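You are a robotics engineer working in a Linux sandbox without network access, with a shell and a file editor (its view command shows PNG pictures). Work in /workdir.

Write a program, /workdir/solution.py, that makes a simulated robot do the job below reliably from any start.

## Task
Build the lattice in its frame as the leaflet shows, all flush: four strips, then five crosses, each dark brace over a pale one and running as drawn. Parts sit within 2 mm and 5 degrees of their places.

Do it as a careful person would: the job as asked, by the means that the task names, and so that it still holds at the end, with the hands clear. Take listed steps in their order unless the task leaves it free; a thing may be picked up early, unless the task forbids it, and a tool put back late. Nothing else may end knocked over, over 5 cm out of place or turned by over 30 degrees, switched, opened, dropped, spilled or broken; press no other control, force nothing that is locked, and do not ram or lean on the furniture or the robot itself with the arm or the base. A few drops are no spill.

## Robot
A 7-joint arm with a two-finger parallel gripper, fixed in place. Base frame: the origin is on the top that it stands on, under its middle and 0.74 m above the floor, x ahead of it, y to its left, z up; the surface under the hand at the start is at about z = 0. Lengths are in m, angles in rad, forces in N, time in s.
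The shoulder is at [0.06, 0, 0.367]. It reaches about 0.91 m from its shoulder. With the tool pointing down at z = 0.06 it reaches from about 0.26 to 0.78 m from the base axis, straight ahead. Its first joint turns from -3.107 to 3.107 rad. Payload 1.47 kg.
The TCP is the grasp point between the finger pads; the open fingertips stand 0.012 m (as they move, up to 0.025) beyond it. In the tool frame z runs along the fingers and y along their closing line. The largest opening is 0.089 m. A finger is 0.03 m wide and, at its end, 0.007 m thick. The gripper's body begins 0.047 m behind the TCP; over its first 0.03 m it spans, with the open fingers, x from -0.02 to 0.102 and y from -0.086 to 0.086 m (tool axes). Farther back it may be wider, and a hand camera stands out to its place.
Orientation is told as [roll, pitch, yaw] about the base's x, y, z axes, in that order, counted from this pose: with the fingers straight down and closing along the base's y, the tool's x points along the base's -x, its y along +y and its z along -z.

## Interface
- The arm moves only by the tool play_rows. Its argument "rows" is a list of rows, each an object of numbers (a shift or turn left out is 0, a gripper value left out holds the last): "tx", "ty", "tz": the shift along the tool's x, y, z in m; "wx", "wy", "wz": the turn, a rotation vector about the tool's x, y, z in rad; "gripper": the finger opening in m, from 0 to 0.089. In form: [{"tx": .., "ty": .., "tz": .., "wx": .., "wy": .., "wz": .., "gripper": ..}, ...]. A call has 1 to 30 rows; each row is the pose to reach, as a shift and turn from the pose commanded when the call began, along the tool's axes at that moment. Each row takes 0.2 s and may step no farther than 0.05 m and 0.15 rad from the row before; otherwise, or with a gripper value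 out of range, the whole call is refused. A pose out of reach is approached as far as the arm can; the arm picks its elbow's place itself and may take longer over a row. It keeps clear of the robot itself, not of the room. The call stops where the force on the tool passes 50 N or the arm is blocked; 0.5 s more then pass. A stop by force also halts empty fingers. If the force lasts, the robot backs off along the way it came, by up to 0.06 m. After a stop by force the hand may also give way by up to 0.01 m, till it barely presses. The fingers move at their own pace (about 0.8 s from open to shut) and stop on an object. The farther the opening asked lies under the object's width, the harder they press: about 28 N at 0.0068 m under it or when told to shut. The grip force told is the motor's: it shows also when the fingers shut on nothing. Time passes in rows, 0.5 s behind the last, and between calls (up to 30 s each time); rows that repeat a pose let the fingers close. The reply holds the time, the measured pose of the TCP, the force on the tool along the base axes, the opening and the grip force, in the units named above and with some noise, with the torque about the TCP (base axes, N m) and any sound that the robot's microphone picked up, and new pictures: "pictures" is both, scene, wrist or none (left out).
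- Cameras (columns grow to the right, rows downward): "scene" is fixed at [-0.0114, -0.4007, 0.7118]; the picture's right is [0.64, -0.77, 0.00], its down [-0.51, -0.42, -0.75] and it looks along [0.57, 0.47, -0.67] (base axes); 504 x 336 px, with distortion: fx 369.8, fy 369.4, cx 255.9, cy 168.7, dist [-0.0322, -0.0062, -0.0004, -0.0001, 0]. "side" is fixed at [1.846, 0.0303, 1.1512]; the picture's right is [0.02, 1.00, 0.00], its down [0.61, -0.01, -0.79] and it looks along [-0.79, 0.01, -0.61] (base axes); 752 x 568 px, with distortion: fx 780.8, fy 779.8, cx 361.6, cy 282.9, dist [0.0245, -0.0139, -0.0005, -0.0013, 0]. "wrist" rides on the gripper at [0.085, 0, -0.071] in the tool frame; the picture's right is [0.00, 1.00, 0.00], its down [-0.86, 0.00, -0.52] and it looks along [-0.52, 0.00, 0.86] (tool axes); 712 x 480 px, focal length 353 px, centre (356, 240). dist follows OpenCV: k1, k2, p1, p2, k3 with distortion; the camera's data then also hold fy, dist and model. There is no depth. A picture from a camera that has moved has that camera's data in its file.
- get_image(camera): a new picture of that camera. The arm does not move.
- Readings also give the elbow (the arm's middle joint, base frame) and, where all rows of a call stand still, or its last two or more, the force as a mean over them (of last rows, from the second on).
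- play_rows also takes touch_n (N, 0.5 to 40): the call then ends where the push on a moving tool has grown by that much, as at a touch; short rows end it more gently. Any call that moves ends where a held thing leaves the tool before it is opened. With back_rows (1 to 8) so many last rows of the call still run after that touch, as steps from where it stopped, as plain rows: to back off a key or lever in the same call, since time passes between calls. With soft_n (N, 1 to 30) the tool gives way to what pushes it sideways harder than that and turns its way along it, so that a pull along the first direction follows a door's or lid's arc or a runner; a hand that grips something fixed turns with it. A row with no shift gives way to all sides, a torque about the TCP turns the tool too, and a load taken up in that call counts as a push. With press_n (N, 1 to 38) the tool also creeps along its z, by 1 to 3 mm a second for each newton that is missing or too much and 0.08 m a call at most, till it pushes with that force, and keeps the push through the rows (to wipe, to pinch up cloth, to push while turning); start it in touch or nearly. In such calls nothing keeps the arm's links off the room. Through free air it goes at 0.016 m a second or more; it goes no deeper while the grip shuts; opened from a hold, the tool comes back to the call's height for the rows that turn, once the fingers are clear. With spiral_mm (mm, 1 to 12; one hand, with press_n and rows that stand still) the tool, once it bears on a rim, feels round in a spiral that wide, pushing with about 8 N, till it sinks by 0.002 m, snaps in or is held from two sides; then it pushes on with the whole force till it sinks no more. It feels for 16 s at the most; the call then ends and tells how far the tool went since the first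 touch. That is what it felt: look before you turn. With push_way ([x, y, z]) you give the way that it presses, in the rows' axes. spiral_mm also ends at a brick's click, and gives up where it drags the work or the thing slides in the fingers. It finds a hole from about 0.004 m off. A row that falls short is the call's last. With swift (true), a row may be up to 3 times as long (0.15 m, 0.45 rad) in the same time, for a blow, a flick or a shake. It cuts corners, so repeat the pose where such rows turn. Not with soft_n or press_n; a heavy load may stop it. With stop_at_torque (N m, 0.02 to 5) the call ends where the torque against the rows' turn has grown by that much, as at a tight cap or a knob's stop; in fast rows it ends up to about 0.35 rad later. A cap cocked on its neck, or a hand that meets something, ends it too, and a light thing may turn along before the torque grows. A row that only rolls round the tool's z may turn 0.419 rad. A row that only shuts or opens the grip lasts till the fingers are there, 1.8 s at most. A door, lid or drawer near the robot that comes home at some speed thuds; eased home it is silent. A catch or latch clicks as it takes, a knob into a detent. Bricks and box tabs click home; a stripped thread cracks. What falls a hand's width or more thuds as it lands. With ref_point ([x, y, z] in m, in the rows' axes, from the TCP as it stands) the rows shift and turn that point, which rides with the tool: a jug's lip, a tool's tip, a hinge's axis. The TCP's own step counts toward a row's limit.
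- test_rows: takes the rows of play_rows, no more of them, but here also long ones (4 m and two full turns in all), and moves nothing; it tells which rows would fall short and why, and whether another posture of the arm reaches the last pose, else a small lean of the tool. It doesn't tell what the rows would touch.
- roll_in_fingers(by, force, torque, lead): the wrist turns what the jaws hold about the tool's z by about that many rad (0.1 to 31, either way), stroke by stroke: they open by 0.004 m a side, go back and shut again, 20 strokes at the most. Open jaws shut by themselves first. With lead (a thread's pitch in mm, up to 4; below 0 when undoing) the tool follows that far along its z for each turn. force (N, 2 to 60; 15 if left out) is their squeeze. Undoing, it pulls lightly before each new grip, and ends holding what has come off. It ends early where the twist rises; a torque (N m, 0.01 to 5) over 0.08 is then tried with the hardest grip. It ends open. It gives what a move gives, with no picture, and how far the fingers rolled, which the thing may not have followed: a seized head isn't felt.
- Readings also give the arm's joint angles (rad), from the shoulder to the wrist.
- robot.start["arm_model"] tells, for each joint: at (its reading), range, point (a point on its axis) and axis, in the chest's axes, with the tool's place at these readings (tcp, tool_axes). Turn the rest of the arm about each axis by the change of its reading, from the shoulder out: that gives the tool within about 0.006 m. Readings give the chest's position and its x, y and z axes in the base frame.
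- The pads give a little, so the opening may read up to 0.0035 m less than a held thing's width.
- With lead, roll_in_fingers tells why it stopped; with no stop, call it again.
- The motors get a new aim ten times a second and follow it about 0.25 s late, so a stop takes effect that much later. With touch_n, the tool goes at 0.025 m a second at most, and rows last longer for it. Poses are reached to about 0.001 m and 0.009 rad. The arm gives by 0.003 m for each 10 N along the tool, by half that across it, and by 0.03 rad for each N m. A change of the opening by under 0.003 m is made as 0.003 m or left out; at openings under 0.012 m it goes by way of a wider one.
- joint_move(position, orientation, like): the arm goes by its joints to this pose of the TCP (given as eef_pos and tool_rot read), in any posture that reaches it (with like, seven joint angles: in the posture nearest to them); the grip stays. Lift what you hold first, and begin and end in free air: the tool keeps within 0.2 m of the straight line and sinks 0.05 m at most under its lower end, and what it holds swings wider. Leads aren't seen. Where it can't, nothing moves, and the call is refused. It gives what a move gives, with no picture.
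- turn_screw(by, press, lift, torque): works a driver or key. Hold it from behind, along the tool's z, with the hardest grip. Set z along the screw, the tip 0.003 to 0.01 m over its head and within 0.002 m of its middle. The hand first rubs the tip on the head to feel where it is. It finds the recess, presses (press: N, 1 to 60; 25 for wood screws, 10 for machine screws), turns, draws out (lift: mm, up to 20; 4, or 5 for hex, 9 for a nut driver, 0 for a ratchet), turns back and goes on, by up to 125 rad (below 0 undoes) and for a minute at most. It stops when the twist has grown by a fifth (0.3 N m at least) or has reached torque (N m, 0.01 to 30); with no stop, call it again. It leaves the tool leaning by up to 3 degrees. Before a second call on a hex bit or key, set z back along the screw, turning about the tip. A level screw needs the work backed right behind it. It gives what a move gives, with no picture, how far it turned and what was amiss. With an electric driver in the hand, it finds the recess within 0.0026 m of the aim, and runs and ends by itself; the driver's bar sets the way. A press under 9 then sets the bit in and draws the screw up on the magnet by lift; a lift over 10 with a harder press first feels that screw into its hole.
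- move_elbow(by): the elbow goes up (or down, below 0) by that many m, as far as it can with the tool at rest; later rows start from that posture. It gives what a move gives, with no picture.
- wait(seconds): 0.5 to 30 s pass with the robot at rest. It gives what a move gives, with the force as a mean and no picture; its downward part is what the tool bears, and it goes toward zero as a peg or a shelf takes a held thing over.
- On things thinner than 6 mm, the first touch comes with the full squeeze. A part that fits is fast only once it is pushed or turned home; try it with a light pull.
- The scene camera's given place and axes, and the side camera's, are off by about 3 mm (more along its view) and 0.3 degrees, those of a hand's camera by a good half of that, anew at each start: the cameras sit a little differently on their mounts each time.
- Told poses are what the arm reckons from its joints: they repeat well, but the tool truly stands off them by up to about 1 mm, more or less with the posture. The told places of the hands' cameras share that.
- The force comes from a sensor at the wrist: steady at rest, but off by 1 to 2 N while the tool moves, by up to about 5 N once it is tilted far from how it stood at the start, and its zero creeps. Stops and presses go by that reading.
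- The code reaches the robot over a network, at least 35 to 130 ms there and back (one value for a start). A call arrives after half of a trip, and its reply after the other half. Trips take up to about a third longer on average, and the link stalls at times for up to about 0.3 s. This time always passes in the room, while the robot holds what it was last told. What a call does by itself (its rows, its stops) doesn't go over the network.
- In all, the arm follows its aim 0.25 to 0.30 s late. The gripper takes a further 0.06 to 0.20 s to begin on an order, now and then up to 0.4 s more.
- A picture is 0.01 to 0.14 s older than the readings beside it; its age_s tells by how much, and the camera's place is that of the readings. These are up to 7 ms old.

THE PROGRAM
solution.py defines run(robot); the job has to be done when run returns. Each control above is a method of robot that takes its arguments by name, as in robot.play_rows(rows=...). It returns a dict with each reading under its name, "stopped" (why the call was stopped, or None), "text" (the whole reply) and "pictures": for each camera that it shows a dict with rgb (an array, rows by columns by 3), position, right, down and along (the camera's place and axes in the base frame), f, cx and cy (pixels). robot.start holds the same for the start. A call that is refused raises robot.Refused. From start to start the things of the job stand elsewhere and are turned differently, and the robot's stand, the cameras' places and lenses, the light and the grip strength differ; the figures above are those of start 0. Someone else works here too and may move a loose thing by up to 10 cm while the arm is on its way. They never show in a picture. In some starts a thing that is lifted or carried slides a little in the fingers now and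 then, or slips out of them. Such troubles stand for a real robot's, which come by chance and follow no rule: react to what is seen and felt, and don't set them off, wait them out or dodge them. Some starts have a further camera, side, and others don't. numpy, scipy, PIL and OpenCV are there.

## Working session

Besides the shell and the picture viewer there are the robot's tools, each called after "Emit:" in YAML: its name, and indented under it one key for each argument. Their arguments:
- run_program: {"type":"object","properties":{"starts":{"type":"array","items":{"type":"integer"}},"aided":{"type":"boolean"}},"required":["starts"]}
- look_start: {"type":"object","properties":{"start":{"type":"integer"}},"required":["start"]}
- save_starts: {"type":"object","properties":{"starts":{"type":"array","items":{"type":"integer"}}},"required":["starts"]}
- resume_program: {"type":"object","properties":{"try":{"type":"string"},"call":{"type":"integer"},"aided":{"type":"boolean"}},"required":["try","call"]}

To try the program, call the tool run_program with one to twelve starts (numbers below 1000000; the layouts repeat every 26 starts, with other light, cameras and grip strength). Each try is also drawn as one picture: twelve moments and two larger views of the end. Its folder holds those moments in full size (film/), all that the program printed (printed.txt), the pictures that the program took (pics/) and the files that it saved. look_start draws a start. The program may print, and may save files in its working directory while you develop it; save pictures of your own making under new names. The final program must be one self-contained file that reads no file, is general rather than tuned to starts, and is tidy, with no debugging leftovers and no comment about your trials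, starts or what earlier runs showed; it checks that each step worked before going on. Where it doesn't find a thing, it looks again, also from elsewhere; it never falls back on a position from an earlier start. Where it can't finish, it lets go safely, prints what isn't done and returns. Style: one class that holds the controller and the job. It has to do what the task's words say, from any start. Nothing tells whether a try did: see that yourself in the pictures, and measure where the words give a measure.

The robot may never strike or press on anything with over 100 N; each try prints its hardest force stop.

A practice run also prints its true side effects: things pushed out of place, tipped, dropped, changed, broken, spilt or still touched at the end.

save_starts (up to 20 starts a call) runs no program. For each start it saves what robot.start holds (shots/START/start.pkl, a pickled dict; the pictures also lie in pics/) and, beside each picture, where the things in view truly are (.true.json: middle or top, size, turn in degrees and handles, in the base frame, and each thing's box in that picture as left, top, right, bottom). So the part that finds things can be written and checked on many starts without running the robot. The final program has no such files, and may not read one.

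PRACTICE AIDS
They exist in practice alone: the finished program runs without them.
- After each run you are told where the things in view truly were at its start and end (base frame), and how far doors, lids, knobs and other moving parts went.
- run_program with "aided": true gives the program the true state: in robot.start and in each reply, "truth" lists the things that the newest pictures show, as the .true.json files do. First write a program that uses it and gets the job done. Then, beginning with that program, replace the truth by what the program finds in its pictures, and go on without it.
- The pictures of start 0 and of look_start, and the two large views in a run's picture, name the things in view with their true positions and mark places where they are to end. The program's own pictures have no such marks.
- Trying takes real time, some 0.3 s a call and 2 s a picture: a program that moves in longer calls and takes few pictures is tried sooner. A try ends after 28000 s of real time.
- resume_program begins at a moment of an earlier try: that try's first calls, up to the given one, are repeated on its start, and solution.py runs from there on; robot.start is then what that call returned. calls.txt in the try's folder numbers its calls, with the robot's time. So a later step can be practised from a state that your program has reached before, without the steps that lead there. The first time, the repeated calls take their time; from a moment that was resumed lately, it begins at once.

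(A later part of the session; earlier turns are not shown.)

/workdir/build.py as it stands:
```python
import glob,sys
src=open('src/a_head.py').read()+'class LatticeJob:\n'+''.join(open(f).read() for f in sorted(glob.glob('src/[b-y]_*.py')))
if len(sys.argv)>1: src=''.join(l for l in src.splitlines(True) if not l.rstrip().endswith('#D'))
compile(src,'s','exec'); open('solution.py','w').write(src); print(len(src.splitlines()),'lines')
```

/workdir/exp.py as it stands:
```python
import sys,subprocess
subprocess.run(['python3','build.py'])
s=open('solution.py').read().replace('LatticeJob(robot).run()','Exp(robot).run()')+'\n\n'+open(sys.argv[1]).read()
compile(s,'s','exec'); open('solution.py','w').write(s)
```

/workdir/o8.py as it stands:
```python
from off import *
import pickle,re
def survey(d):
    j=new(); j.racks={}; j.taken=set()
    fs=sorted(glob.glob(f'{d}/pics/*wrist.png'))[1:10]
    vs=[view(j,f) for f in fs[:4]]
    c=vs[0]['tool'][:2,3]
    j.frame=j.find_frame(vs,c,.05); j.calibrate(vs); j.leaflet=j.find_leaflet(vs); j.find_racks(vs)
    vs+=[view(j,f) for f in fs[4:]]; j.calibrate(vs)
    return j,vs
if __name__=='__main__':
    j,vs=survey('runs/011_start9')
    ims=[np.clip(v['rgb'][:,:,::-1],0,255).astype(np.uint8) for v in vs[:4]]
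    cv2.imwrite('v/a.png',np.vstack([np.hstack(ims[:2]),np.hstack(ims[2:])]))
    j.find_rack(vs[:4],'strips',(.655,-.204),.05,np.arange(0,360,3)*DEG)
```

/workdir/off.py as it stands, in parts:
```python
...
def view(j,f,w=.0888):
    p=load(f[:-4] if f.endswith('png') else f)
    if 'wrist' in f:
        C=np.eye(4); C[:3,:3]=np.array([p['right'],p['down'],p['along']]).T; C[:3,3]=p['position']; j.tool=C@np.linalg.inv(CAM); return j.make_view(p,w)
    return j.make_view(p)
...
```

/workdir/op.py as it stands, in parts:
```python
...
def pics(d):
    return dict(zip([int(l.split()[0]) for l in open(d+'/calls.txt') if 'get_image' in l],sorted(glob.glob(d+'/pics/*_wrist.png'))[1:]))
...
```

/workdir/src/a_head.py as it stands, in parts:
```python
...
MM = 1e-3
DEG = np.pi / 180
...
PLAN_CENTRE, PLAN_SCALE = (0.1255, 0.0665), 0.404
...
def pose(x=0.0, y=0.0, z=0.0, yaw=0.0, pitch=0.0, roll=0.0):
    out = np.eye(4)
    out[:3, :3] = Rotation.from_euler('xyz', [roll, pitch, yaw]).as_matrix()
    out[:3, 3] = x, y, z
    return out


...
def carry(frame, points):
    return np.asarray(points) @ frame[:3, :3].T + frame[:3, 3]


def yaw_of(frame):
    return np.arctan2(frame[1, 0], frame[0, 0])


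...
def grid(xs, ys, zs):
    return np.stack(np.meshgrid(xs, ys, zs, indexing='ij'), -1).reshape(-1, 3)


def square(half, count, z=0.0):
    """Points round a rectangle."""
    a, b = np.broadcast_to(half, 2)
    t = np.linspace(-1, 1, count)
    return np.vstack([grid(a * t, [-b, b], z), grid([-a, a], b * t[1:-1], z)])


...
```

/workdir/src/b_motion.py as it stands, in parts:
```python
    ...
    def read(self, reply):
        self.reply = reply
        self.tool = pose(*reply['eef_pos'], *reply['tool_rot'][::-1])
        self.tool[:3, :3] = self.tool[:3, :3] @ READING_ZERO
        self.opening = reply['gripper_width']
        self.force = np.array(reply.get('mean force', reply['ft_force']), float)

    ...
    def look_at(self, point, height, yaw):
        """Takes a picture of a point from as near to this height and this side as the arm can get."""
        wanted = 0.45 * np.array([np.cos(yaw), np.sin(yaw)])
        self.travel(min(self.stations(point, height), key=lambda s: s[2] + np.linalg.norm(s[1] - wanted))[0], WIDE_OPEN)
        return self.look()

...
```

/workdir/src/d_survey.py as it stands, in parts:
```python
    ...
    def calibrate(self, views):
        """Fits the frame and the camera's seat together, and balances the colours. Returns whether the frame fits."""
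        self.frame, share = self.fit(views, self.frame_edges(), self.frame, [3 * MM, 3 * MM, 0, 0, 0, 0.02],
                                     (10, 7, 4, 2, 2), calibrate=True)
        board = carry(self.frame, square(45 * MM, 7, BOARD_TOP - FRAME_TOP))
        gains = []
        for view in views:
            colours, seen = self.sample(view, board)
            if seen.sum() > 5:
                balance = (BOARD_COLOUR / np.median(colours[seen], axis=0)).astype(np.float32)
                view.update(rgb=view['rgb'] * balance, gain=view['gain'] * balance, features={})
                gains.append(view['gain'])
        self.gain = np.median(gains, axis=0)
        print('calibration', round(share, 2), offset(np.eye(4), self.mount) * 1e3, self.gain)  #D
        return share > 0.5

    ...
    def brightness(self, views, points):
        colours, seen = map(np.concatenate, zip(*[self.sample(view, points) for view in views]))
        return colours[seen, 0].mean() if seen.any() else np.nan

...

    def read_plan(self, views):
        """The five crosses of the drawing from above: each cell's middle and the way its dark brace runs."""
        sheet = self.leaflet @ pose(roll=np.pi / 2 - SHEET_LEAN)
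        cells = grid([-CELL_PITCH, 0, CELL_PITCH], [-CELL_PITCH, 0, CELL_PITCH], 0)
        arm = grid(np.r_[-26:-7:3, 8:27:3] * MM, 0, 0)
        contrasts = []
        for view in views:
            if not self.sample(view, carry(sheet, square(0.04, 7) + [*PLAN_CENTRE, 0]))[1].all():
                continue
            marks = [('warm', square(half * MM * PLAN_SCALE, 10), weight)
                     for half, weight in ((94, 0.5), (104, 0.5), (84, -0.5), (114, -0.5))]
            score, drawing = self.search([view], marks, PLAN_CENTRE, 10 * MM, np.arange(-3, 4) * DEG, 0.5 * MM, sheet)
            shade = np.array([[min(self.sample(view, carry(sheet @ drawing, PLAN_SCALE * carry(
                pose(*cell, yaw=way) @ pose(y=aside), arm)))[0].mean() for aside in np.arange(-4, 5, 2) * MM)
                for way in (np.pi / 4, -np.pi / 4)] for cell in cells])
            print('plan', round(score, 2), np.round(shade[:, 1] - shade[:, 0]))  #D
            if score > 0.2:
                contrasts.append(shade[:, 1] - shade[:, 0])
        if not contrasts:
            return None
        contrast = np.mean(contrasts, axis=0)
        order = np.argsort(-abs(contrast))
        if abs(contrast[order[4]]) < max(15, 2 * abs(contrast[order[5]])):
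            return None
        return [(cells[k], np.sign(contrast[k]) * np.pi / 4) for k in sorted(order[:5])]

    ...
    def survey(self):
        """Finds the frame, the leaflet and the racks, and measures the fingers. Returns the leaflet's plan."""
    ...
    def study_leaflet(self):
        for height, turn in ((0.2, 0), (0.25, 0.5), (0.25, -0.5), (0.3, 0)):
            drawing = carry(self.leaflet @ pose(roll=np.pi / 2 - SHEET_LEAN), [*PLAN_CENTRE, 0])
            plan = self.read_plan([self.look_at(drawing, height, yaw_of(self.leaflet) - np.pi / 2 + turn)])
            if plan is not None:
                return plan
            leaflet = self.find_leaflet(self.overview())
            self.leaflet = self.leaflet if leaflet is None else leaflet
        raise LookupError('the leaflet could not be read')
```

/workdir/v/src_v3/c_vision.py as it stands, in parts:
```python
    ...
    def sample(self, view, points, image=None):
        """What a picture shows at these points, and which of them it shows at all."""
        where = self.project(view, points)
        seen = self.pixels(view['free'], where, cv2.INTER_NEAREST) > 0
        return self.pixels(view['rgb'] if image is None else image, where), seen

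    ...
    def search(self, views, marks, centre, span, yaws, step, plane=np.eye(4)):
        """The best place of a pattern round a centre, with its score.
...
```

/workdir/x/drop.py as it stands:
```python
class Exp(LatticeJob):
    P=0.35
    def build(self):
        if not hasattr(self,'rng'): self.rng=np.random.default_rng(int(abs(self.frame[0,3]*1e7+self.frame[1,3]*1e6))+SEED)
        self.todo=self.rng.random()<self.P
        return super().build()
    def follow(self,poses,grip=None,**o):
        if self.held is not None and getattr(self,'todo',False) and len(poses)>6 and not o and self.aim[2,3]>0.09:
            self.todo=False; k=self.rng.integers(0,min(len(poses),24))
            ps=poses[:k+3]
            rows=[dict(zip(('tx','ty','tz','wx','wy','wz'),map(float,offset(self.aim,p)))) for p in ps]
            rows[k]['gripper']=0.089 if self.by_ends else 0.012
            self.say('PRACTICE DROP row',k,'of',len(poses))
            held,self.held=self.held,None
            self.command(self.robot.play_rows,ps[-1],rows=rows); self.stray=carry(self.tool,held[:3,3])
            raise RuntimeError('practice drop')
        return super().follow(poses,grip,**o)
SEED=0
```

Emit:
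run_program:
  starts: [22,25,12,16,20,15]
  aided: true

```text
start 22: the program crashed; ended at 51 s after 25 calls; force stops 0; side effects: none; picture: runs/024_start22/film.png
truly, at the start (base frame, m): long lattice strip middle [0.312, -0.514, 0.018], turned -165.0 degrees; long lattice strip middle [0.321, -0.547, 0.018], turned -165.0 degrees; short lattice strip middle [0.33, -0.58, 0.018], turned -165.0 degrees; short lattice strip middle [0.339, -0.613, 0.018], turned -165.0 degrees; pale brace middle [0.425, -0.1, 0.018], turned -153.0 degrees; pale brace middle [0.409, -0.07, 0.018], turned -153.0 degrees; pale brace middle [0.394, -0.04, 0.018], turned -153.0 degrees; pale brace middle [0.378, -0.01, 0.018], turned -153.0 degrees; pale brace middle [0.362, 0.021, 0.018], turned -153.0 degrees; dark brace middle [0.327, -0.151, 0.018], turned -153.0 degrees; dark brace middle [0.311, -0.12, 0.018], turned -153.0 degrees; dark brace middle [0.296, -0.09, 0.018], turned -153.0 degrees; dark brace middle [0.28, -0.06, 0.018], turned -153.0 degrees; dark brace middle [0.265, -0.03, 0.018], turned -153.0 degrees; leaflet middle [0.091, -0.408, 0.133], turned 90.0 degrees; brace rack middle [0.345, -0.065, 0.007], turned 117.0 degrees
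truly, at the end (base frame, m): long lattice strip middle [0.312, -0.514, 0.018], turned -165.0 degrees; long lattice strip middle [0.321, -0.547, 0.018], turned -165.0 degrees; short lattice strip middle [0.33, -0.58, 0.018], turned -165.0 degrees; short lattice strip middle [0.339, -0.613, 0.018], turned -165.0 degrees; pale brace middle [0.425, -0.1, 0.018], turned -153.0 degrees; pale brace middle [0.409, -0.07, 0.018], turned -153.0 degrees; pale brace middle [0.394, -0.04, 0.018], turned -153.0 degrees; pale brace middle [0.378, -0.01, 0.018], turned -153.0 degrees; pale brace middle [0.362, 0.021, 0.018], turned -153.0 degrees; dark brace middle [0.327, -0.151, 0.018], turned -153.0 degrees; dark brace middle [0.311, -0.12, 0.018], turned -153.0 degrees; dark brace middle [0.296, -0.09, 0.018], turned -153.0 degrees; dark brace middle [0.28, -0.06, 0.018], turned -153.0 degrees; dark brace middle [0.265, -0.03, 0.018], turned -153.0 degrees; leaflet middle [0.091, -0.408, 0.133], turned 90.0 degrees; strip rack middle [0.326, -0.564, 0.007], turned 105.0 degrees
Traceback (most recent call last):
  File "solution.py", line 1392, in run
    Exp(robot).run()
    ~~~~~~~~~~~~~~^^
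  File "solution.py", line 1380, in run
    self.build()
    ~~~~~~~~~~^^
  File "solution.py", line 1401, in build
    return super().build()
           ~~~~~~~~~~~~~^^
  File "solution.py", line 1317, in build
    step, count = self.todo[0], len(self.done)
                  ~~~~~~~~~^^^
TypeError: 'bool' object is not subscriptable

start 25: the program crashed; ended at 56 s after 26 calls; force stops 0; side effects: none; picture: runs/024_start25/film.png
truly, at the start (base frame, m): long lattice strip middle [0.492, -0.328, 0.018], turned -125.0 degrees; long lattice strip middle [0.52, -0.347, 0.018], turned -125.0 degrees; short lattice strip middle [0.548, -0.367, 0.018], turned -125.0 degrees; short lattice strip middle [0.576, -0.386, 0.018], turned -125.0 degrees; pale brace middle [0.344, 0.135, 0.018], turned -128.0 degrees; pale brace middle [0.318, 0.156, 0.018], turned -128.0 degrees; pale brace middle [0.291, 0.177, 0.018], turned -128.0 degrees; pale brace middle [0.264, 0.198, 0.018], turned -128.0 degrees; pale brace middle [0.237, 0.219, 0.018], turned -128.0 degrees; dark brace middle [0.277, 0.049, 0.018], turned -128.0 degrees; dark brace middle [0.25, 0.07, 0.018], turned -128.0 degrees; dark brace middle [0.223, 0.091, 0.018], turned -128.0 degrees; dark brace middle [0.196, 0.112, 0.018], turned -128.0 degrees; dark brace middle [0.17, 0.133, 0.018], turned -128.0 degrees; brace rack middle [0.257, 0.134, 0.007], turned 142.0 degrees
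truly, at the end (base frame, m): long lattice strip middle [0.492, -0.328, 0.018], turned -125.0 degrees; long lattice strip middle [0.52, -0.347, 0.018], turned -125.0 degrees; short lattice strip middle [0.548, -0.367, 0.018], turned -125.0 degrees; short lattice strip middle [0.576, -0.386, 0.018], turned -125.0 degrees; pale brace middle [0.344, 0.135, 0.018], turned -128.0 degrees; pale brace middle [0.318, 0.156, 0.018], turned -128.0 degrees; pale brace middle [0.291, 0.177, 0.018], turned -128.0 degrees; pale brace middle [0.264, 0.198, 0.018], turned -128.0 degrees; pale brace middle [0.237, 0.219, 0.018], turned -128.0 degrees; dark brace middle [0.277, 0.049, 0.018], turned -128.0 degrees; dark brace middle [0.25, 0.07, 0.018], turned -128.0 degrees; dark brace middle [0.223, 0.091, 0.018], turned -128.0 degrees; dark brace middle [0.196, 0.112, 0.018], turned -128.0 degrees; dark brace middle [0.17, 0.133, 0.018], turned -128.0 degrees; leaflet middle [0.194, -0.381, 0.133], turned 142.0 degrees; strip rack middle [0.534, -0.357, 0.007], turned 145.0 degrees
Traceback (most recent call last):
  File "solution.py", line 1392, in run
    Exp(robot).run()
    ~~~~~~~~~~~~~~^^
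  File "solution.py", line 1380, in run
    self.build()
    ~~~~~~~~~~^^
  File "solution.py", line 1401, in build
    return super().build()
           ~~~~~~~~~~~~~^^
  File "solution.py", line 1317, in build
    step, count = self.todo[0], len(self.done)
                  ~~~~~~~~~^^^
TypeError: 'bool' object is not subscriptable

start 12: the program crashed; ended at 54 s after 25 calls; force stops 0; side effects: none; picture: runs/024_start12/film.png
truly, at the start (base frame, m): long lattice strip middle [0.337, -0.006, 0.018], turned 166.0 degrees; long lattice strip middle [0.329, -0.039, 0.018], turned 166.0 degrees; short lattice strip middle [0.321, -0.072, 0.018], turned 166.0 degrees; short lattice strip middle [0.313, -0.105, 0.018], turned 166.0 degrees; pale brace middle [0.696, 0.114, 0.018], turned 128.0 degrees; pale brace middle [0.723, 0.135, 0.018], turned 128.0 degrees; pale brace middle [0.749, 0.157, 0.018], turned 128.0 degrees; pale brace middle [0.776, 0.178, 0.018], turned 128.0 degrees; pale brace middle [0.803, 0.199, 0.018], turned 128.0 degrees; dark brace middle [0.628, 0.201, 0.018], turned 128.0 degrees; dark brace middle [0.654, 0.222, 0.018], turned 128.0 degrees; dark brace middle [0.681, 0.243, 0.018], turned 128.0 degrees; dark brace middle [0.708, 0.264, 0.018], turned 128.0 degrees; dark brace middle [0.734, 0.285, 0.018], turned 128.0 degrees; strip rack middle [0.325, -0.056, 0.007], turned 76.0 degrees
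truly, at the end (base frame, m): long lattice strip middle [0.337, -0.006, 0.018], turned 166.0 degrees; long lattice strip middle [0.329, -0.039, 0.018], turned 166.0 degrees; short lattice strip middle [0.321, -0.072, 0.018], turned 166.0 degrees; short lattice strip middle [0.313, -0.105, 0.018], turned 166.0 degrees; pale brace middle [0.696, 0.114, 0.018], turned 128.0 degrees; pale brace middle [0.723, 0.135, 0.018], turned 128.0 degrees; pale brace middle [0.749, 0.157, 0.018], turned 128.0 degrees; pale brace middle [0.776, 0.178, 0.018], turned 128.0 degrees; pale brace middle [0.803, 0.199, 0.018], turned 128.0 degrees; dark brace middle [0.628, 0.201, 0.018], turned 128.0 degrees; dark brace middle [0.654, 0.222, 0.018], turned 128.0 degrees; dark brace middle [0.681, 0.243, 0.018], turned 128.0 degrees; dark brace middle [0.708, 0.264, 0.018], turned 128.0 degrees; dark brace middle [0.734, 0.285, 0.018], turned 128.0 degrees; leaflet middle [0.321, 0.375, 0.133], turned 42.0 degrees; strip rack middle [0.325, -0.056, 0.007], turned 76.0 degrees
Traceback (most recent call last):
  File "solution.py", line 1392, in run
    Exp(robot).run()
    ~~~~~~~~~~~~~~^^
  File "solution.py", line 1380, in run
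    self.build()
    ~~~~~~~~~~^^
  File "solution.py", line 1401, in build
    return super().build()
           ~~~~~~~~~~~~~^^
  File "solution.py", line 1317, in build
    step, count = self.todo[0], len(self.done)
                  ~~~~~~~~~^^^
TypeError: 'bool' object is not subscriptable

start 16: the program crashed; ended at 77 s after 37 calls; force stops 0; side effects: none; picture: runs/024_start16/film.png
truly, at the start (base frame, m): long lattice strip middle [0.336, -0.098, 0.018], turned 128.0 degrees; long lattice strip middle [0.309, -0.119, 0.018], turned 128.0 degrees; short lattice strip middle [0.282, -0.14, 0.018], turned 128.0 degrees; short lattice strip middle [0.256, -0.161, 0.018], turned 128.0 degrees; pale brace middle [0.7, 0.259, 0.018], turned 164.0 degrees; pale brace middle [0.709, 0.292, 0.018], turned 164.0 degrees; pale brace middle [0.719, 0.325, 0.018], turned 164.0 degrees; pale brace middle [0.728, 0.357, 0.018], turned 164.0 degrees; pale brace middle [0.738, 0.39, 0.018], turned 164.0 degrees; dark brace middle [0.594, 0.29, 0.018], turned 164.0 degrees; dark brace middle [0.604, 0.323, 0.018], turned 164.0 degrees; dark brace middle [0.613, 0.356, 0.018], turned 164.0 degrees; dark brace middle [0.623, 0.388, 0.018], turned 164.0 degrees; dark brace middle [0.632, 0.421, 0.018], turned 164.0 degrees; strip rack middle [0.296, -0.129, 0.007], turned 38.0 degrees; brace rack middle [0.666, 0.34, 0.007], turned 74.0 degrees
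truly, at the end (base frame, m): long lattice strip middle [0.336, -0.098, 0.018], turned 128.0 degrees; long lattice strip middle [0.309, -0.119, 0.018], turned 128.0 degrees; short lattice strip middle [0.282, -0.14, 0.018], turned 128.0 degrees; short lattice strip middle [0.256, -0.161, 0.018], turned 128.0 degrees; pale brace middle [0.7, 0.259, 0.018], turned 164.0 degrees; pale brace middle [0.709, 0.292, 0.018], turned 164.0 degrees; pale brace middle [0.719, 0.325, 0.018], turned 164.0 degrees; pale brace middle [0.728, 0.357, 0.018], turned 164.0 degrees; pale brace middle [0.738, 0.39, 0.018], turned 164.0 degrees; dark brace middle [0.594, 0.29, 0.018], turned 164.0 degrees; dark brace middle [0.604, 0.323, 0.018], turned 164.0 degrees; dark brace middle [0.613, 0.356, 0.018], turned 164.0 degrees; dark brace middle [0.623, 0.388, 0.018], turned 164.0 degrees; dark brace middle [0.632, 0.421, 0.018], turned 164.0 degrees; leaflet middle [0.295, 0.352, 0.133], turned 50.0 degrees; brace rack middle [0.666, 0.34, 0.007], turned 74.0 degrees
Traceback (most recent call last):
  File "solution.py", line 1392, in run
    Exp(robot).run()
    ~~~~~~~~~~~~~~^^
  File "solution.py", line 1380, in run
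    self.build()
    ~~~~~~~~~~^^
  File "solution.py", line 1401, in build
    return super().build()
           ~~~~~~~~~~~~~^^
  File "solution.py", line 1317, in build
    step, count = self.todo[0], len(self.done)
                  ~~~~~~~~~^^^
TypeError: 'bool' object is not subscriptable

start 20: the program crashed; ended at 52 s after 25 calls; force stops 0; side effects: none; picture: runs/024_start20/film.png
truly, at the start (base frame, m): long lattice strip middle [0.652, -0.039, 0.018], turned -141.0 degrees; long lattice strip middle [0.673, -0.065, 0.018], turned -141.0 degrees; short lattice strip middle [0.695, -0.091, 0.018], turned -141.0 degrees; short lattice strip middle [0.717, -0.117, 0.018], turned -141.0 degrees; pale brace middle [0.362, 0.213, 0.018], turned -135.0 degrees; pale brace middle [0.338, 0.236, 0.018], turned -135.0 degrees; pale brace middle [0.314, 0.26, 0.018], turned -135.0 degrees; pale brace middle [0.29, 0.284, 0.018], turned -135.0 degrees; pale brace middle [0.266, 0.308, 0.018], turned -135.0 degrees; dark brace middle [0.284, 0.135, 0.018], turned -135.0 degrees; dark brace middle [0.26, 0.159, 0.018], turned -135.0 degrees; dark brace middle [0.236, 0.183, 0.018], turned -135.0 degrees; dark brace middle [0.212, 0.206, 0.018], turned -135.0 degrees; dark brace middle [0.188, 0.23, 0.018], turned -135.0 degrees; brace rack middle [0.275, 0.221, 0.007], turned 135.0 degrees; strip rack middle [0.684, -0.078, 0.007], turned 129.0 degrees
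truly, at the end (base frame, m): long lattice strip middle [0.652, -0.039, 0.018], turned -141.0 degrees; long lattice strip middle [0.673, -0.065, 0.018], turned -141.0 degrees; short lattice strip middle [0.695, -0.091, 0.018], turned -141.0 degrees; short lattice strip middle [0.717, -0.117, 0.018], turned -141.0 degrees; pale brace middle [0.362, 0.213, 0.018], turned -135.0 degrees; pale brace middle [0.338, 0.236, 0.018], turned -135.0 degrees; pale brace middle [0.314, 0.26, 0.018], turned -135.0 degrees; pale brace middle [0.29, 0.284, 0.018], turned -135.0 degrees; pale brace middle [0.266, 0.308, 0.018], turned -135.0 degrees; dark brace middle [0.284, 0.135, 0.018], turned -135.0 degrees; dark brace middle [0.26, 0.159, 0.018], turned -135.0 degrees; dark brace middle [0.236, 0.183, 0.018], turned -135.0 degrees; dark brace middle [0.212, 0.206, 0.018], turned -135.0 degrees; dark brace middle [0.188, 0.23, 0.018], turned -135.0 degrees; brace rack middle [0.275, 0.221, 0.007], turned 135.0 degrees; strip rack middle [0.684, -0.078, 0.007], turned 129.0 degrees
Traceback (most recent call last):
  File "solution.py", line 1392, in run
    Exp(robot).run()
    ~~~~~~~~~~~~~~^^
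  File "solution.py", line 1380, in run
    self.build()
    ~~~~~~~~~~^^
  File "solution.py", line 1401, in build
    return super().build()
           ~~~~~~~~~~~~~^^
  File "solution.py", line 1317, in build
    step, count = self.todo[0], len(self.done)
                  ~~~~~~~~~^^^
TypeError: 'bool' object is not subscriptable

start 15: the program crashed; ended at 73 s after 36 calls; force stops 0; side effects: none; picture: runs/024_start15/film.png
truly, at the start (base frame, m): long lattice strip middle [0.709, -0.056, 0.018], turned -158.0 degrees; long lattice strip middle [0.721, -0.088, 0.018], turned -158.0 degrees; short lattice strip middle [0.734, -0.12, 0.018], turned -158.0 degrees; short lattice strip middle [0.747, -0.151, 0.018], turned -158.0 degrees; pale brace middle [0.39, 0.241, 0.018], turned -148.0 degrees; pale brace middle [0.372, 0.27, 0.018], turned -148.0 degrees; pale brace middle [0.354, 0.298, 0.018], turned -148.0 degrees; pale brace middle [0.336, 0.327, 0.018], turned -148.0 degrees; pale brace middle [0.318, 0.356, 0.018], turned -148.0 degrees; dark brace middle [0.296, 0.183, 0.018], turned -148.0 degrees; dark brace middle [0.278, 0.212, 0.018], turned -148.0 degrees; dark brace middle [0.26, 0.241, 0.018], turned -148.0 degrees; dark brace middle [0.242, 0.27, 0.018], turned -148.0 degrees; dark brace middle [0.225, 0.299, 0.018], turned -148.0 degrees; leaflet middle [0.355, -0.216, 0.133], turned 130.0 degrees
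truly, at the end (base frame, m): long lattice strip middle [0.709, -0.056, 0.018], turned -158.0 degrees; long lattice strip middle [0.721, -0.088, 0.018], turned -158.0 degrees; short lattice strip middle [0.734, -0.12, 0.018], turned -158.0 degrees; short lattice strip middle [0.747, -0.151, 0.018], turned -158.0 degrees; pale brace middle [0.39, 0.241, 0.018], turned -148.0 degrees; pale brace middle [0.372, 0.27, 0.018], turned -148.0 degrees; pale brace middle [0.354, 0.298, 0.018], turned -148.0 degrees; pale brace middle [0.336, 0.327, 0.018], turned -148.0 degrees; pale brace middle [0.318, 0.356, 0.018], turned -148.0 degrees; dark brace middle [0.296, 0.183, 0.018], turned -148.0 degrees; dark brace middle [0.278, 0.212, 0.018], turned -148.0 degrees; dark brace middle [0.26, 0.241, 0.018], turned -148.0 degrees; dark brace middle [0.242, 0.27, 0.018], turned -148.0 degrees; dark brace middle [0.225, 0.299, 0.018], turned -148.0 degrees; brace rack middle [0.307, 0.27, 0.007], turned 122.0 degrees; leaflet middle [0.355, -0.216, 0.133], turned 130.0 degrees
Traceback (most recent call last):
  File "solution.py", line 1392, in run
    Exp(robot).run()
    ~~~~~~~~~~~~~~^^
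  File "solution.py", line 1380, in run
    self.build()
    ~~~~~~~~~~^^
  File "solution.py", line 1401, in build
    return super().build()
           ~~~~~~~~~~~~~^^
  File "solution.py", line 1317, in build
    step, count = self.todo[0], len(self.done)
                  ~~~~~~~~~^^^
TypeError: 'bool' object is not subscriptable
```

```bash
cd /workdir && sed -i "s/self.todo/self.will/g; s/'todo'/'will'/" x/drop.py && python3 exp.py x/drop.py && for d in runs/024*; do echo == $d; grep -v "stop None\|force on the tool" $d/log.txt | cut -c1-150; done
```

```text
1393 lines
== runs/024_start12
calibration 0.99 [-0.64 -0.91  0.32  0.23 -0.15 -0.74] [0.95 0.94 0.92]
leaflet 1.62 [0.32 0.38] 42.0
rack strips 1.83 [ 0.32 -0.05] -104.2
notches 127.055916 0.6845093
rack braces 1.65 [0.71 0.2 ] 39.0
calibration 0.92 [-0.7  -1.62  0.2  -1.44  1.64 -5.23] [0.98 0.98 0.95]
slots [ 51. 203.  51. 203.]
plan 0.67 [-53.   1.  30.  -0.  33.   0.  35.   0. -48.]
[22 43s] frame [491.78 103.77] 45.22973546091481 plan [-45, 45, 45, 45, -45]
[24 52s]   touch 0.1 F [-3.54 -1.82 10.56]
== runs/024_start15
calibration 0.99 [-0.31 -0.88  4.56 -0.54 -0.92 -2.62] [0.9  0.92 0.94]
leaflet 1.78 [ 0.36 -0.22] 129.75
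rack strips 1.86 [ 0.73 -0.1 ] -67.5
notches 94.65341 0.07800293
rack braces 1.48 [0.31 0.27] -237.8
calibration 0.95 [-0.95 -1.47  4.34 -1.99  0.12 -0.62] [0.91 0.93 0.95]
slots [199.  52. 199.  52.]
plan 0.66 [-54.  -0.  28.  -1.   5.   0.  10.   0. -46.]
leaflet 1.78 [ 0.36 -0.22] 129.75
plan 0.64 [-58.  -1.  23.  -0.  19.   0.  19.   0. -44.]
[33 64s] frame [499.14  32.53] 135.15960381511542 plan [-45, 45, 45, 45, -45]
[35 72s]   touch 0.5 F [-4.11 -1.16 12.18]
== runs/024_start16
calibration 0.97 [-0.82 -0.35 -0.08 -1.51 -0.67 -1.22] [1.05 1.08 1.1 ]
leaflet 1.68 [0.3  0.35] 50.25000000000001
rack strips 1.58 [ 0.3  -0.13] -141.8
notches 143.52402 3.15625
rack braces 1.6 [0.67 0.34] 74.2
calibration 0.94 [-0.96  0.15  0.15 -0.28 -0.78 -0.59] [1.12 1.16 1.16]
slots [ 51. 205.  51. 205.]
plan 0.66 [-46.  -0.  10.  -0.  15.   0.  26.   0. -38.]
leaflet 1.68 [0.3  0.35] 50.25000000000001
plan 0.63 [-54.  -0.  30.  -0.  31.   1.  28.  -1. -49.]
[34 68s] frame [491.06 102.34] 44.98927518221526 plan [-45, 45, 45, 45, -45]
[36 75s]   touch -0.3 F [-3.45 -1.67  9.02]
== runs/024_start20
calibration 0.98 [ 0.2   0.61 -4.87 -3.21  0.13 -0.72] [0.97 0.98 0.94]
leaflet 1.75 [ 0.34 -0.27] 138.0
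rack strips 1.85 [ 0.68 -0.08] -50.3
notches 96.49471 -0.47851562
rack braces 1.57 [0.28 0.22] -225.0
calibration 0.96 [-0.05  0.47 -4.7  -3.3   0.41 -0.36] [0.96 0.97 0.94]
slots [198.  54. 198.  54.]
plan 0.59 [-51.   1.  42.   0.  41.   0.  42.  -0. -43.]
[22 44s] frame [498.41  31.42] 134.98886629531384 plan [-45, 45, 45, 45, -45]
[24 51s]   touch -0.4 F [-3.81  0.68 11.12]
== runs/024_start22
calibration 0.99 [ 1.79  2.06  0.64 -0.33 -0.06 -1.32] [0.83 0.87 0.87]
leaflet 1.76 [ 0.09 -0.41] 88.49999999999999
rack strips 1.78 [ 0.33 -0.56] -75.0
notches 93.139946 0.15541077
rack braces 1.66 [ 0.34 -0.07] -242.3
calibration 0.98 [ 1.7   1.9   0.94 -0.52 -0.61  0.73] [0.87 0.9  0.9 ]
slots [198.  61. 198.  61.]
plan 0.59 [-54.  -0.  46.  -1.  47.  -0.  44.  -0. -50.]
[22 41s] frame [ 374.66 -329.98] 89.94731540745744 plan [-45, 45, 45, 45, -45]
[24 49s]   touch -0.1 F [-2.66  3.71 10.85]
== runs/024_start25
calibration 0.98 [-0.93  0.28 -2.4   0.69  1.07  1.37] [0.87 0.89 0.88]
leaflet 1.71 [ 0.19 -0.38] 141.74999999999997
rack strips 1.46 [ 0.53 -0.36] -34.5
notches 86.86857 -1.4127808
rack braces 1.73 [0.26 0.13] -217.5
calibration 0.92 [-0.77  0.96 -1.59  2.54  1.52 -3.08] [0.88 0.9  0.89]
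slots [198.  53. 198.  53.]
plan 0.62 [-40.   0.  24.   1.  22.  -1.  24.   1. -36.]
[23 46s] frame [ 355.33 -110.03] 134.97090743329582 plan [-45, 45, 45, 45, -45]
[25 54s]   touch -0.2 F [-3.38  3.06 15.82]
```

```bash
cd /workdir && grep -h " frame \[" runs/*/log.txt | sed 's/.*plan//' | sort | uniq -c; grep -h "^plan" runs/01[1-9]*/log.txt runs/023*/log.txt | sort -u | head -30; python3 - <<'E'
from op import pics
import cv2,numpy as np
ims=[]
for d,n in (('runs/024_start15',22),('runs/024_start16',22),('runs/024_start20',22)):
    P=pics(d); k=max(k for k in P if k<=n+1); print(d,sorted(P))
    ims.append(cv2.imread(P[k]))
cv2.imwrite('v/a.png',np.hstack([cv2.resize(i[90:390,206:506],None,fx=2,fy=2,interpolation=cv2.INTER_CUBIC) for i in ims]))
E
```

```text
     28  [-45, 45, 45, 45, -45]
plan 0.62 [-47.   2.  20.  -1.  22.   1.  23.   1. -50.]
plan 0.62 [-53.   0.  46.  -0.  48.   0.  49.   0. -49.]
plan 0.62 [-56.   0.  43.  -1.  45.  -0.  47.   0. -49.]
plan 0.62 [-63.   0.  27.   2.  26.  -0.  38.  -0. -56.]
plan 0.63 [-52.   0.  43.   0.  43.   1.  46.   0. -48.]
plan 0.63 [-54.   1.  48.   0.  47.  -1.  49.   0. -50.]
plan 0.63 [-55.  -0.  38.   0.  40.  -0.  41.  -1. -49.]
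plan 0.64 [-48.  -0.  33.   0.  35.  -0.  34.  -0. -43.]
plan 0.64 [-55.  -0.  44.   0.  43.  -0.  45.  -1. -51.]
plan 0.64 [-55.  -1.  28.  -0.  20.   0.  19.   1. -45.]
plan 0.64 [-58.   0.  42.   0.  43.   0.  44.  -1. -51.]
plan 0.65 [-35.  -1.  21.  -0.  24.  -0.  35.   0. -50.]
plan 0.65 [-44.   0.  38.  -0.  24.   0.  27.   0. -57.]
plan 0.65 [-55.   1.  29.  -1.  30.  -0.  27.  -0. -46.]
plan 0.66 [-37.  -1.  16.  -0.  28.  -0.  16.  -0. -40.]
plan 0.66 [-46.   0.  30.   0.  28.   0.  31.   1. -46.]
plan 0.66 [-60.  -0.  50.  -0.  50.   0.  52.  -0. -55.]
plan 0.67 [-45.  -0.  21.   0.  20.  -0.  23.   1. -46.]
plan 0.67 [-49.   0.  33.   0.  18.   0.  19.   1. -43.]
runs/024_start15 [4, 6, 8, 10, 12, 14, 16, 18, 20, 22, 24, 26, 28, 30, 33]
runs/024_start16 [4, 6, 8, 10, 12, 14, 16, 18, 20, 22, 24, 26, 28, 30, 34]
runs/024_start20 [4, 6, 8, 10, 12, 14, 16, 18, 20, 22]
```

View /workdir/v/a.png

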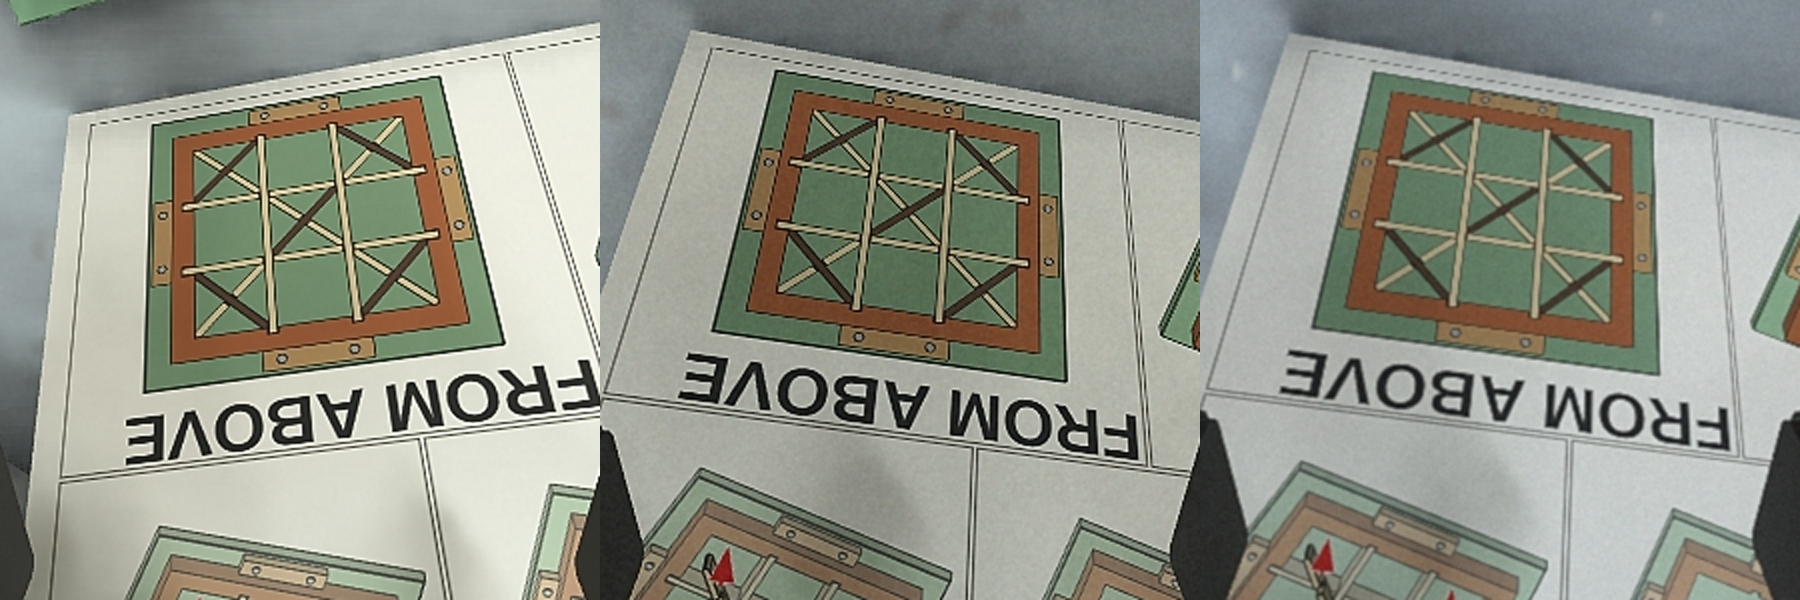

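```bash
cd /workdir && python3 - <<'E'
s=open('src/d_survey.py').read()
s=s.replace("        arm = grid(np.r_[-26:-7:3, 8:27:3] * MM, 0, 0)\n        contrasts = []\n","        band = grid(np.r_[-26:-7:3, 8:27:3] * MM, np.arange(-3, 4) * MM, 0)\n")
a=s.index("        for view in views:\n            if not self.sample(view, carry(sheet, square(0.04"); b=s.index("        order = np.argsort(-abs(contrast))")
s=s[:a]+'''        marks = [('warm', square(half * MM * PLAN_SCALE, 10), weight)
                 for half, weight in ((94, 0.5), (104, 0.5), (84, -0.5), (114, -0.5))]
        score, drawing = self.search([view], marks, PLAN_CENTRE, 10 * MM, np.arange(-3, 4) * DEG, 0.5 * MM, sheet)
        if score < 0.2 or not self.sample(view, carry(sheet @ drawing, square(0.04, 7)))[1].all():
            return None
        shade = np.array([[self.brightness([view], carry(sheet @ drawing, PLAN_SCALE * carry(pose(*cell, yaw=way), band)))
                           for way in (np.pi / 4, -np.pi / 4)] for cell in cells])
        contrast = shade[:, 1] - shade[:, 0]
        print('plan', round(score, 2), np.round(contrast))  #D
'''+s[b:]
s=s.replace("def read_plan(self, views):","def read_plan(self, view):").replace("self.read_plan([self.look_at(drawing, height, yaw_of(self.leaflet) - np.pi / 2 + turn)])","self.read_plan(self.look_at(drawing, height, yaw_of(self.leaflet) - np.pi / 2 + turn))")
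s=s.replace("runs.\"\"\"\n        sheet = self.leaflet","runs; or None.\"\"\"\n        sheet = self.leaflet")
open('src/d_survey.py','w').write(s)
E
cat > opl.py <<'E'
from o8 import *
import io,contextlib
from multiprocessing import Pool
def one(d):
    with contextlib.redirect_stdout(io.StringIO()) as o:
        j,vs=survey(d); p=j.read_plan(view(j,sorted(glob.glob(f'{d}/pics/*wrist.png'))[10]))
    return d,o.getvalue().splitlines()[-1],p is not None
for r in Pool(2).map(one,glob.glob('runs/024*')+glob.glob('runs/023*')+glob.glob('runs/018*')): print(r)
E
python3 opl.py; python3 exp.py x/drop.py
```

```text
('runs/024_start22', 'plan 0.62 [-74.   0.  64.  -1.  67.  -0.  63.   0. -69.]', True)
('runs/024_start16', 'plan 0.63 [-79.   0.  59.  -0.  75.   0.  63.  -1. -76.]', True)
('runs/024_start12', 'plan 0.67 [-85.   1.  70.  -0.  75.   0.  75.  -0. -81.]', True)
('runs/024_start15', 'plan 0.66 [-95.  -0.  69.  -0.  72.   0.  68.  -0. -73.]', True)
('runs/024_start20', 'plan 0.59 [-51.   0.  67.   0.  67.  -0.  54.  -0. -57.]', True)
('runs/024_start25', 'plan 0.62 [-77.   0.  57.   1.  68.  -0.  58.   0. -64.]', True)
('runs/023_start9', 'plan 0.64 [-82.  -1.  65.  -0.  74.   0.  64.   0. -82.]', True)
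('runs/023_start2', 'plan 0.66 [-88.   0.  67.   1.  75.   0.  74.   1. -79.]', True)
('runs/023_start13', 'plan 0.66 [-94.   0.  80.  -0.  83.  -0.  83.  -0. -89.]', True)
('runs/023_start10', 'plan 0.67 [-83.  -0.  65.  -0.  70.  -0.  66.   1. -72.]', True)
('runs/018_start7', 'plan 0.59 [-76.   1.  64.  -0.  73.  -0.  66.   0. -74.]', True)
('runs/018_start3', 'plan 0.59 [-72.   1.  66.  -0.  67.   1.  63.   0. -60.]', True)
('runs/018_start4', 'plan 0.66 [-87.  -1.  69.   0.  79.  -0.  73.  -0. -78.]', True)
('runs/018_start1', 'plan 0.62 [-92.   0.  77.  -1.  84.   1.  71.  -1. -88.]', True)
1386 lines
```

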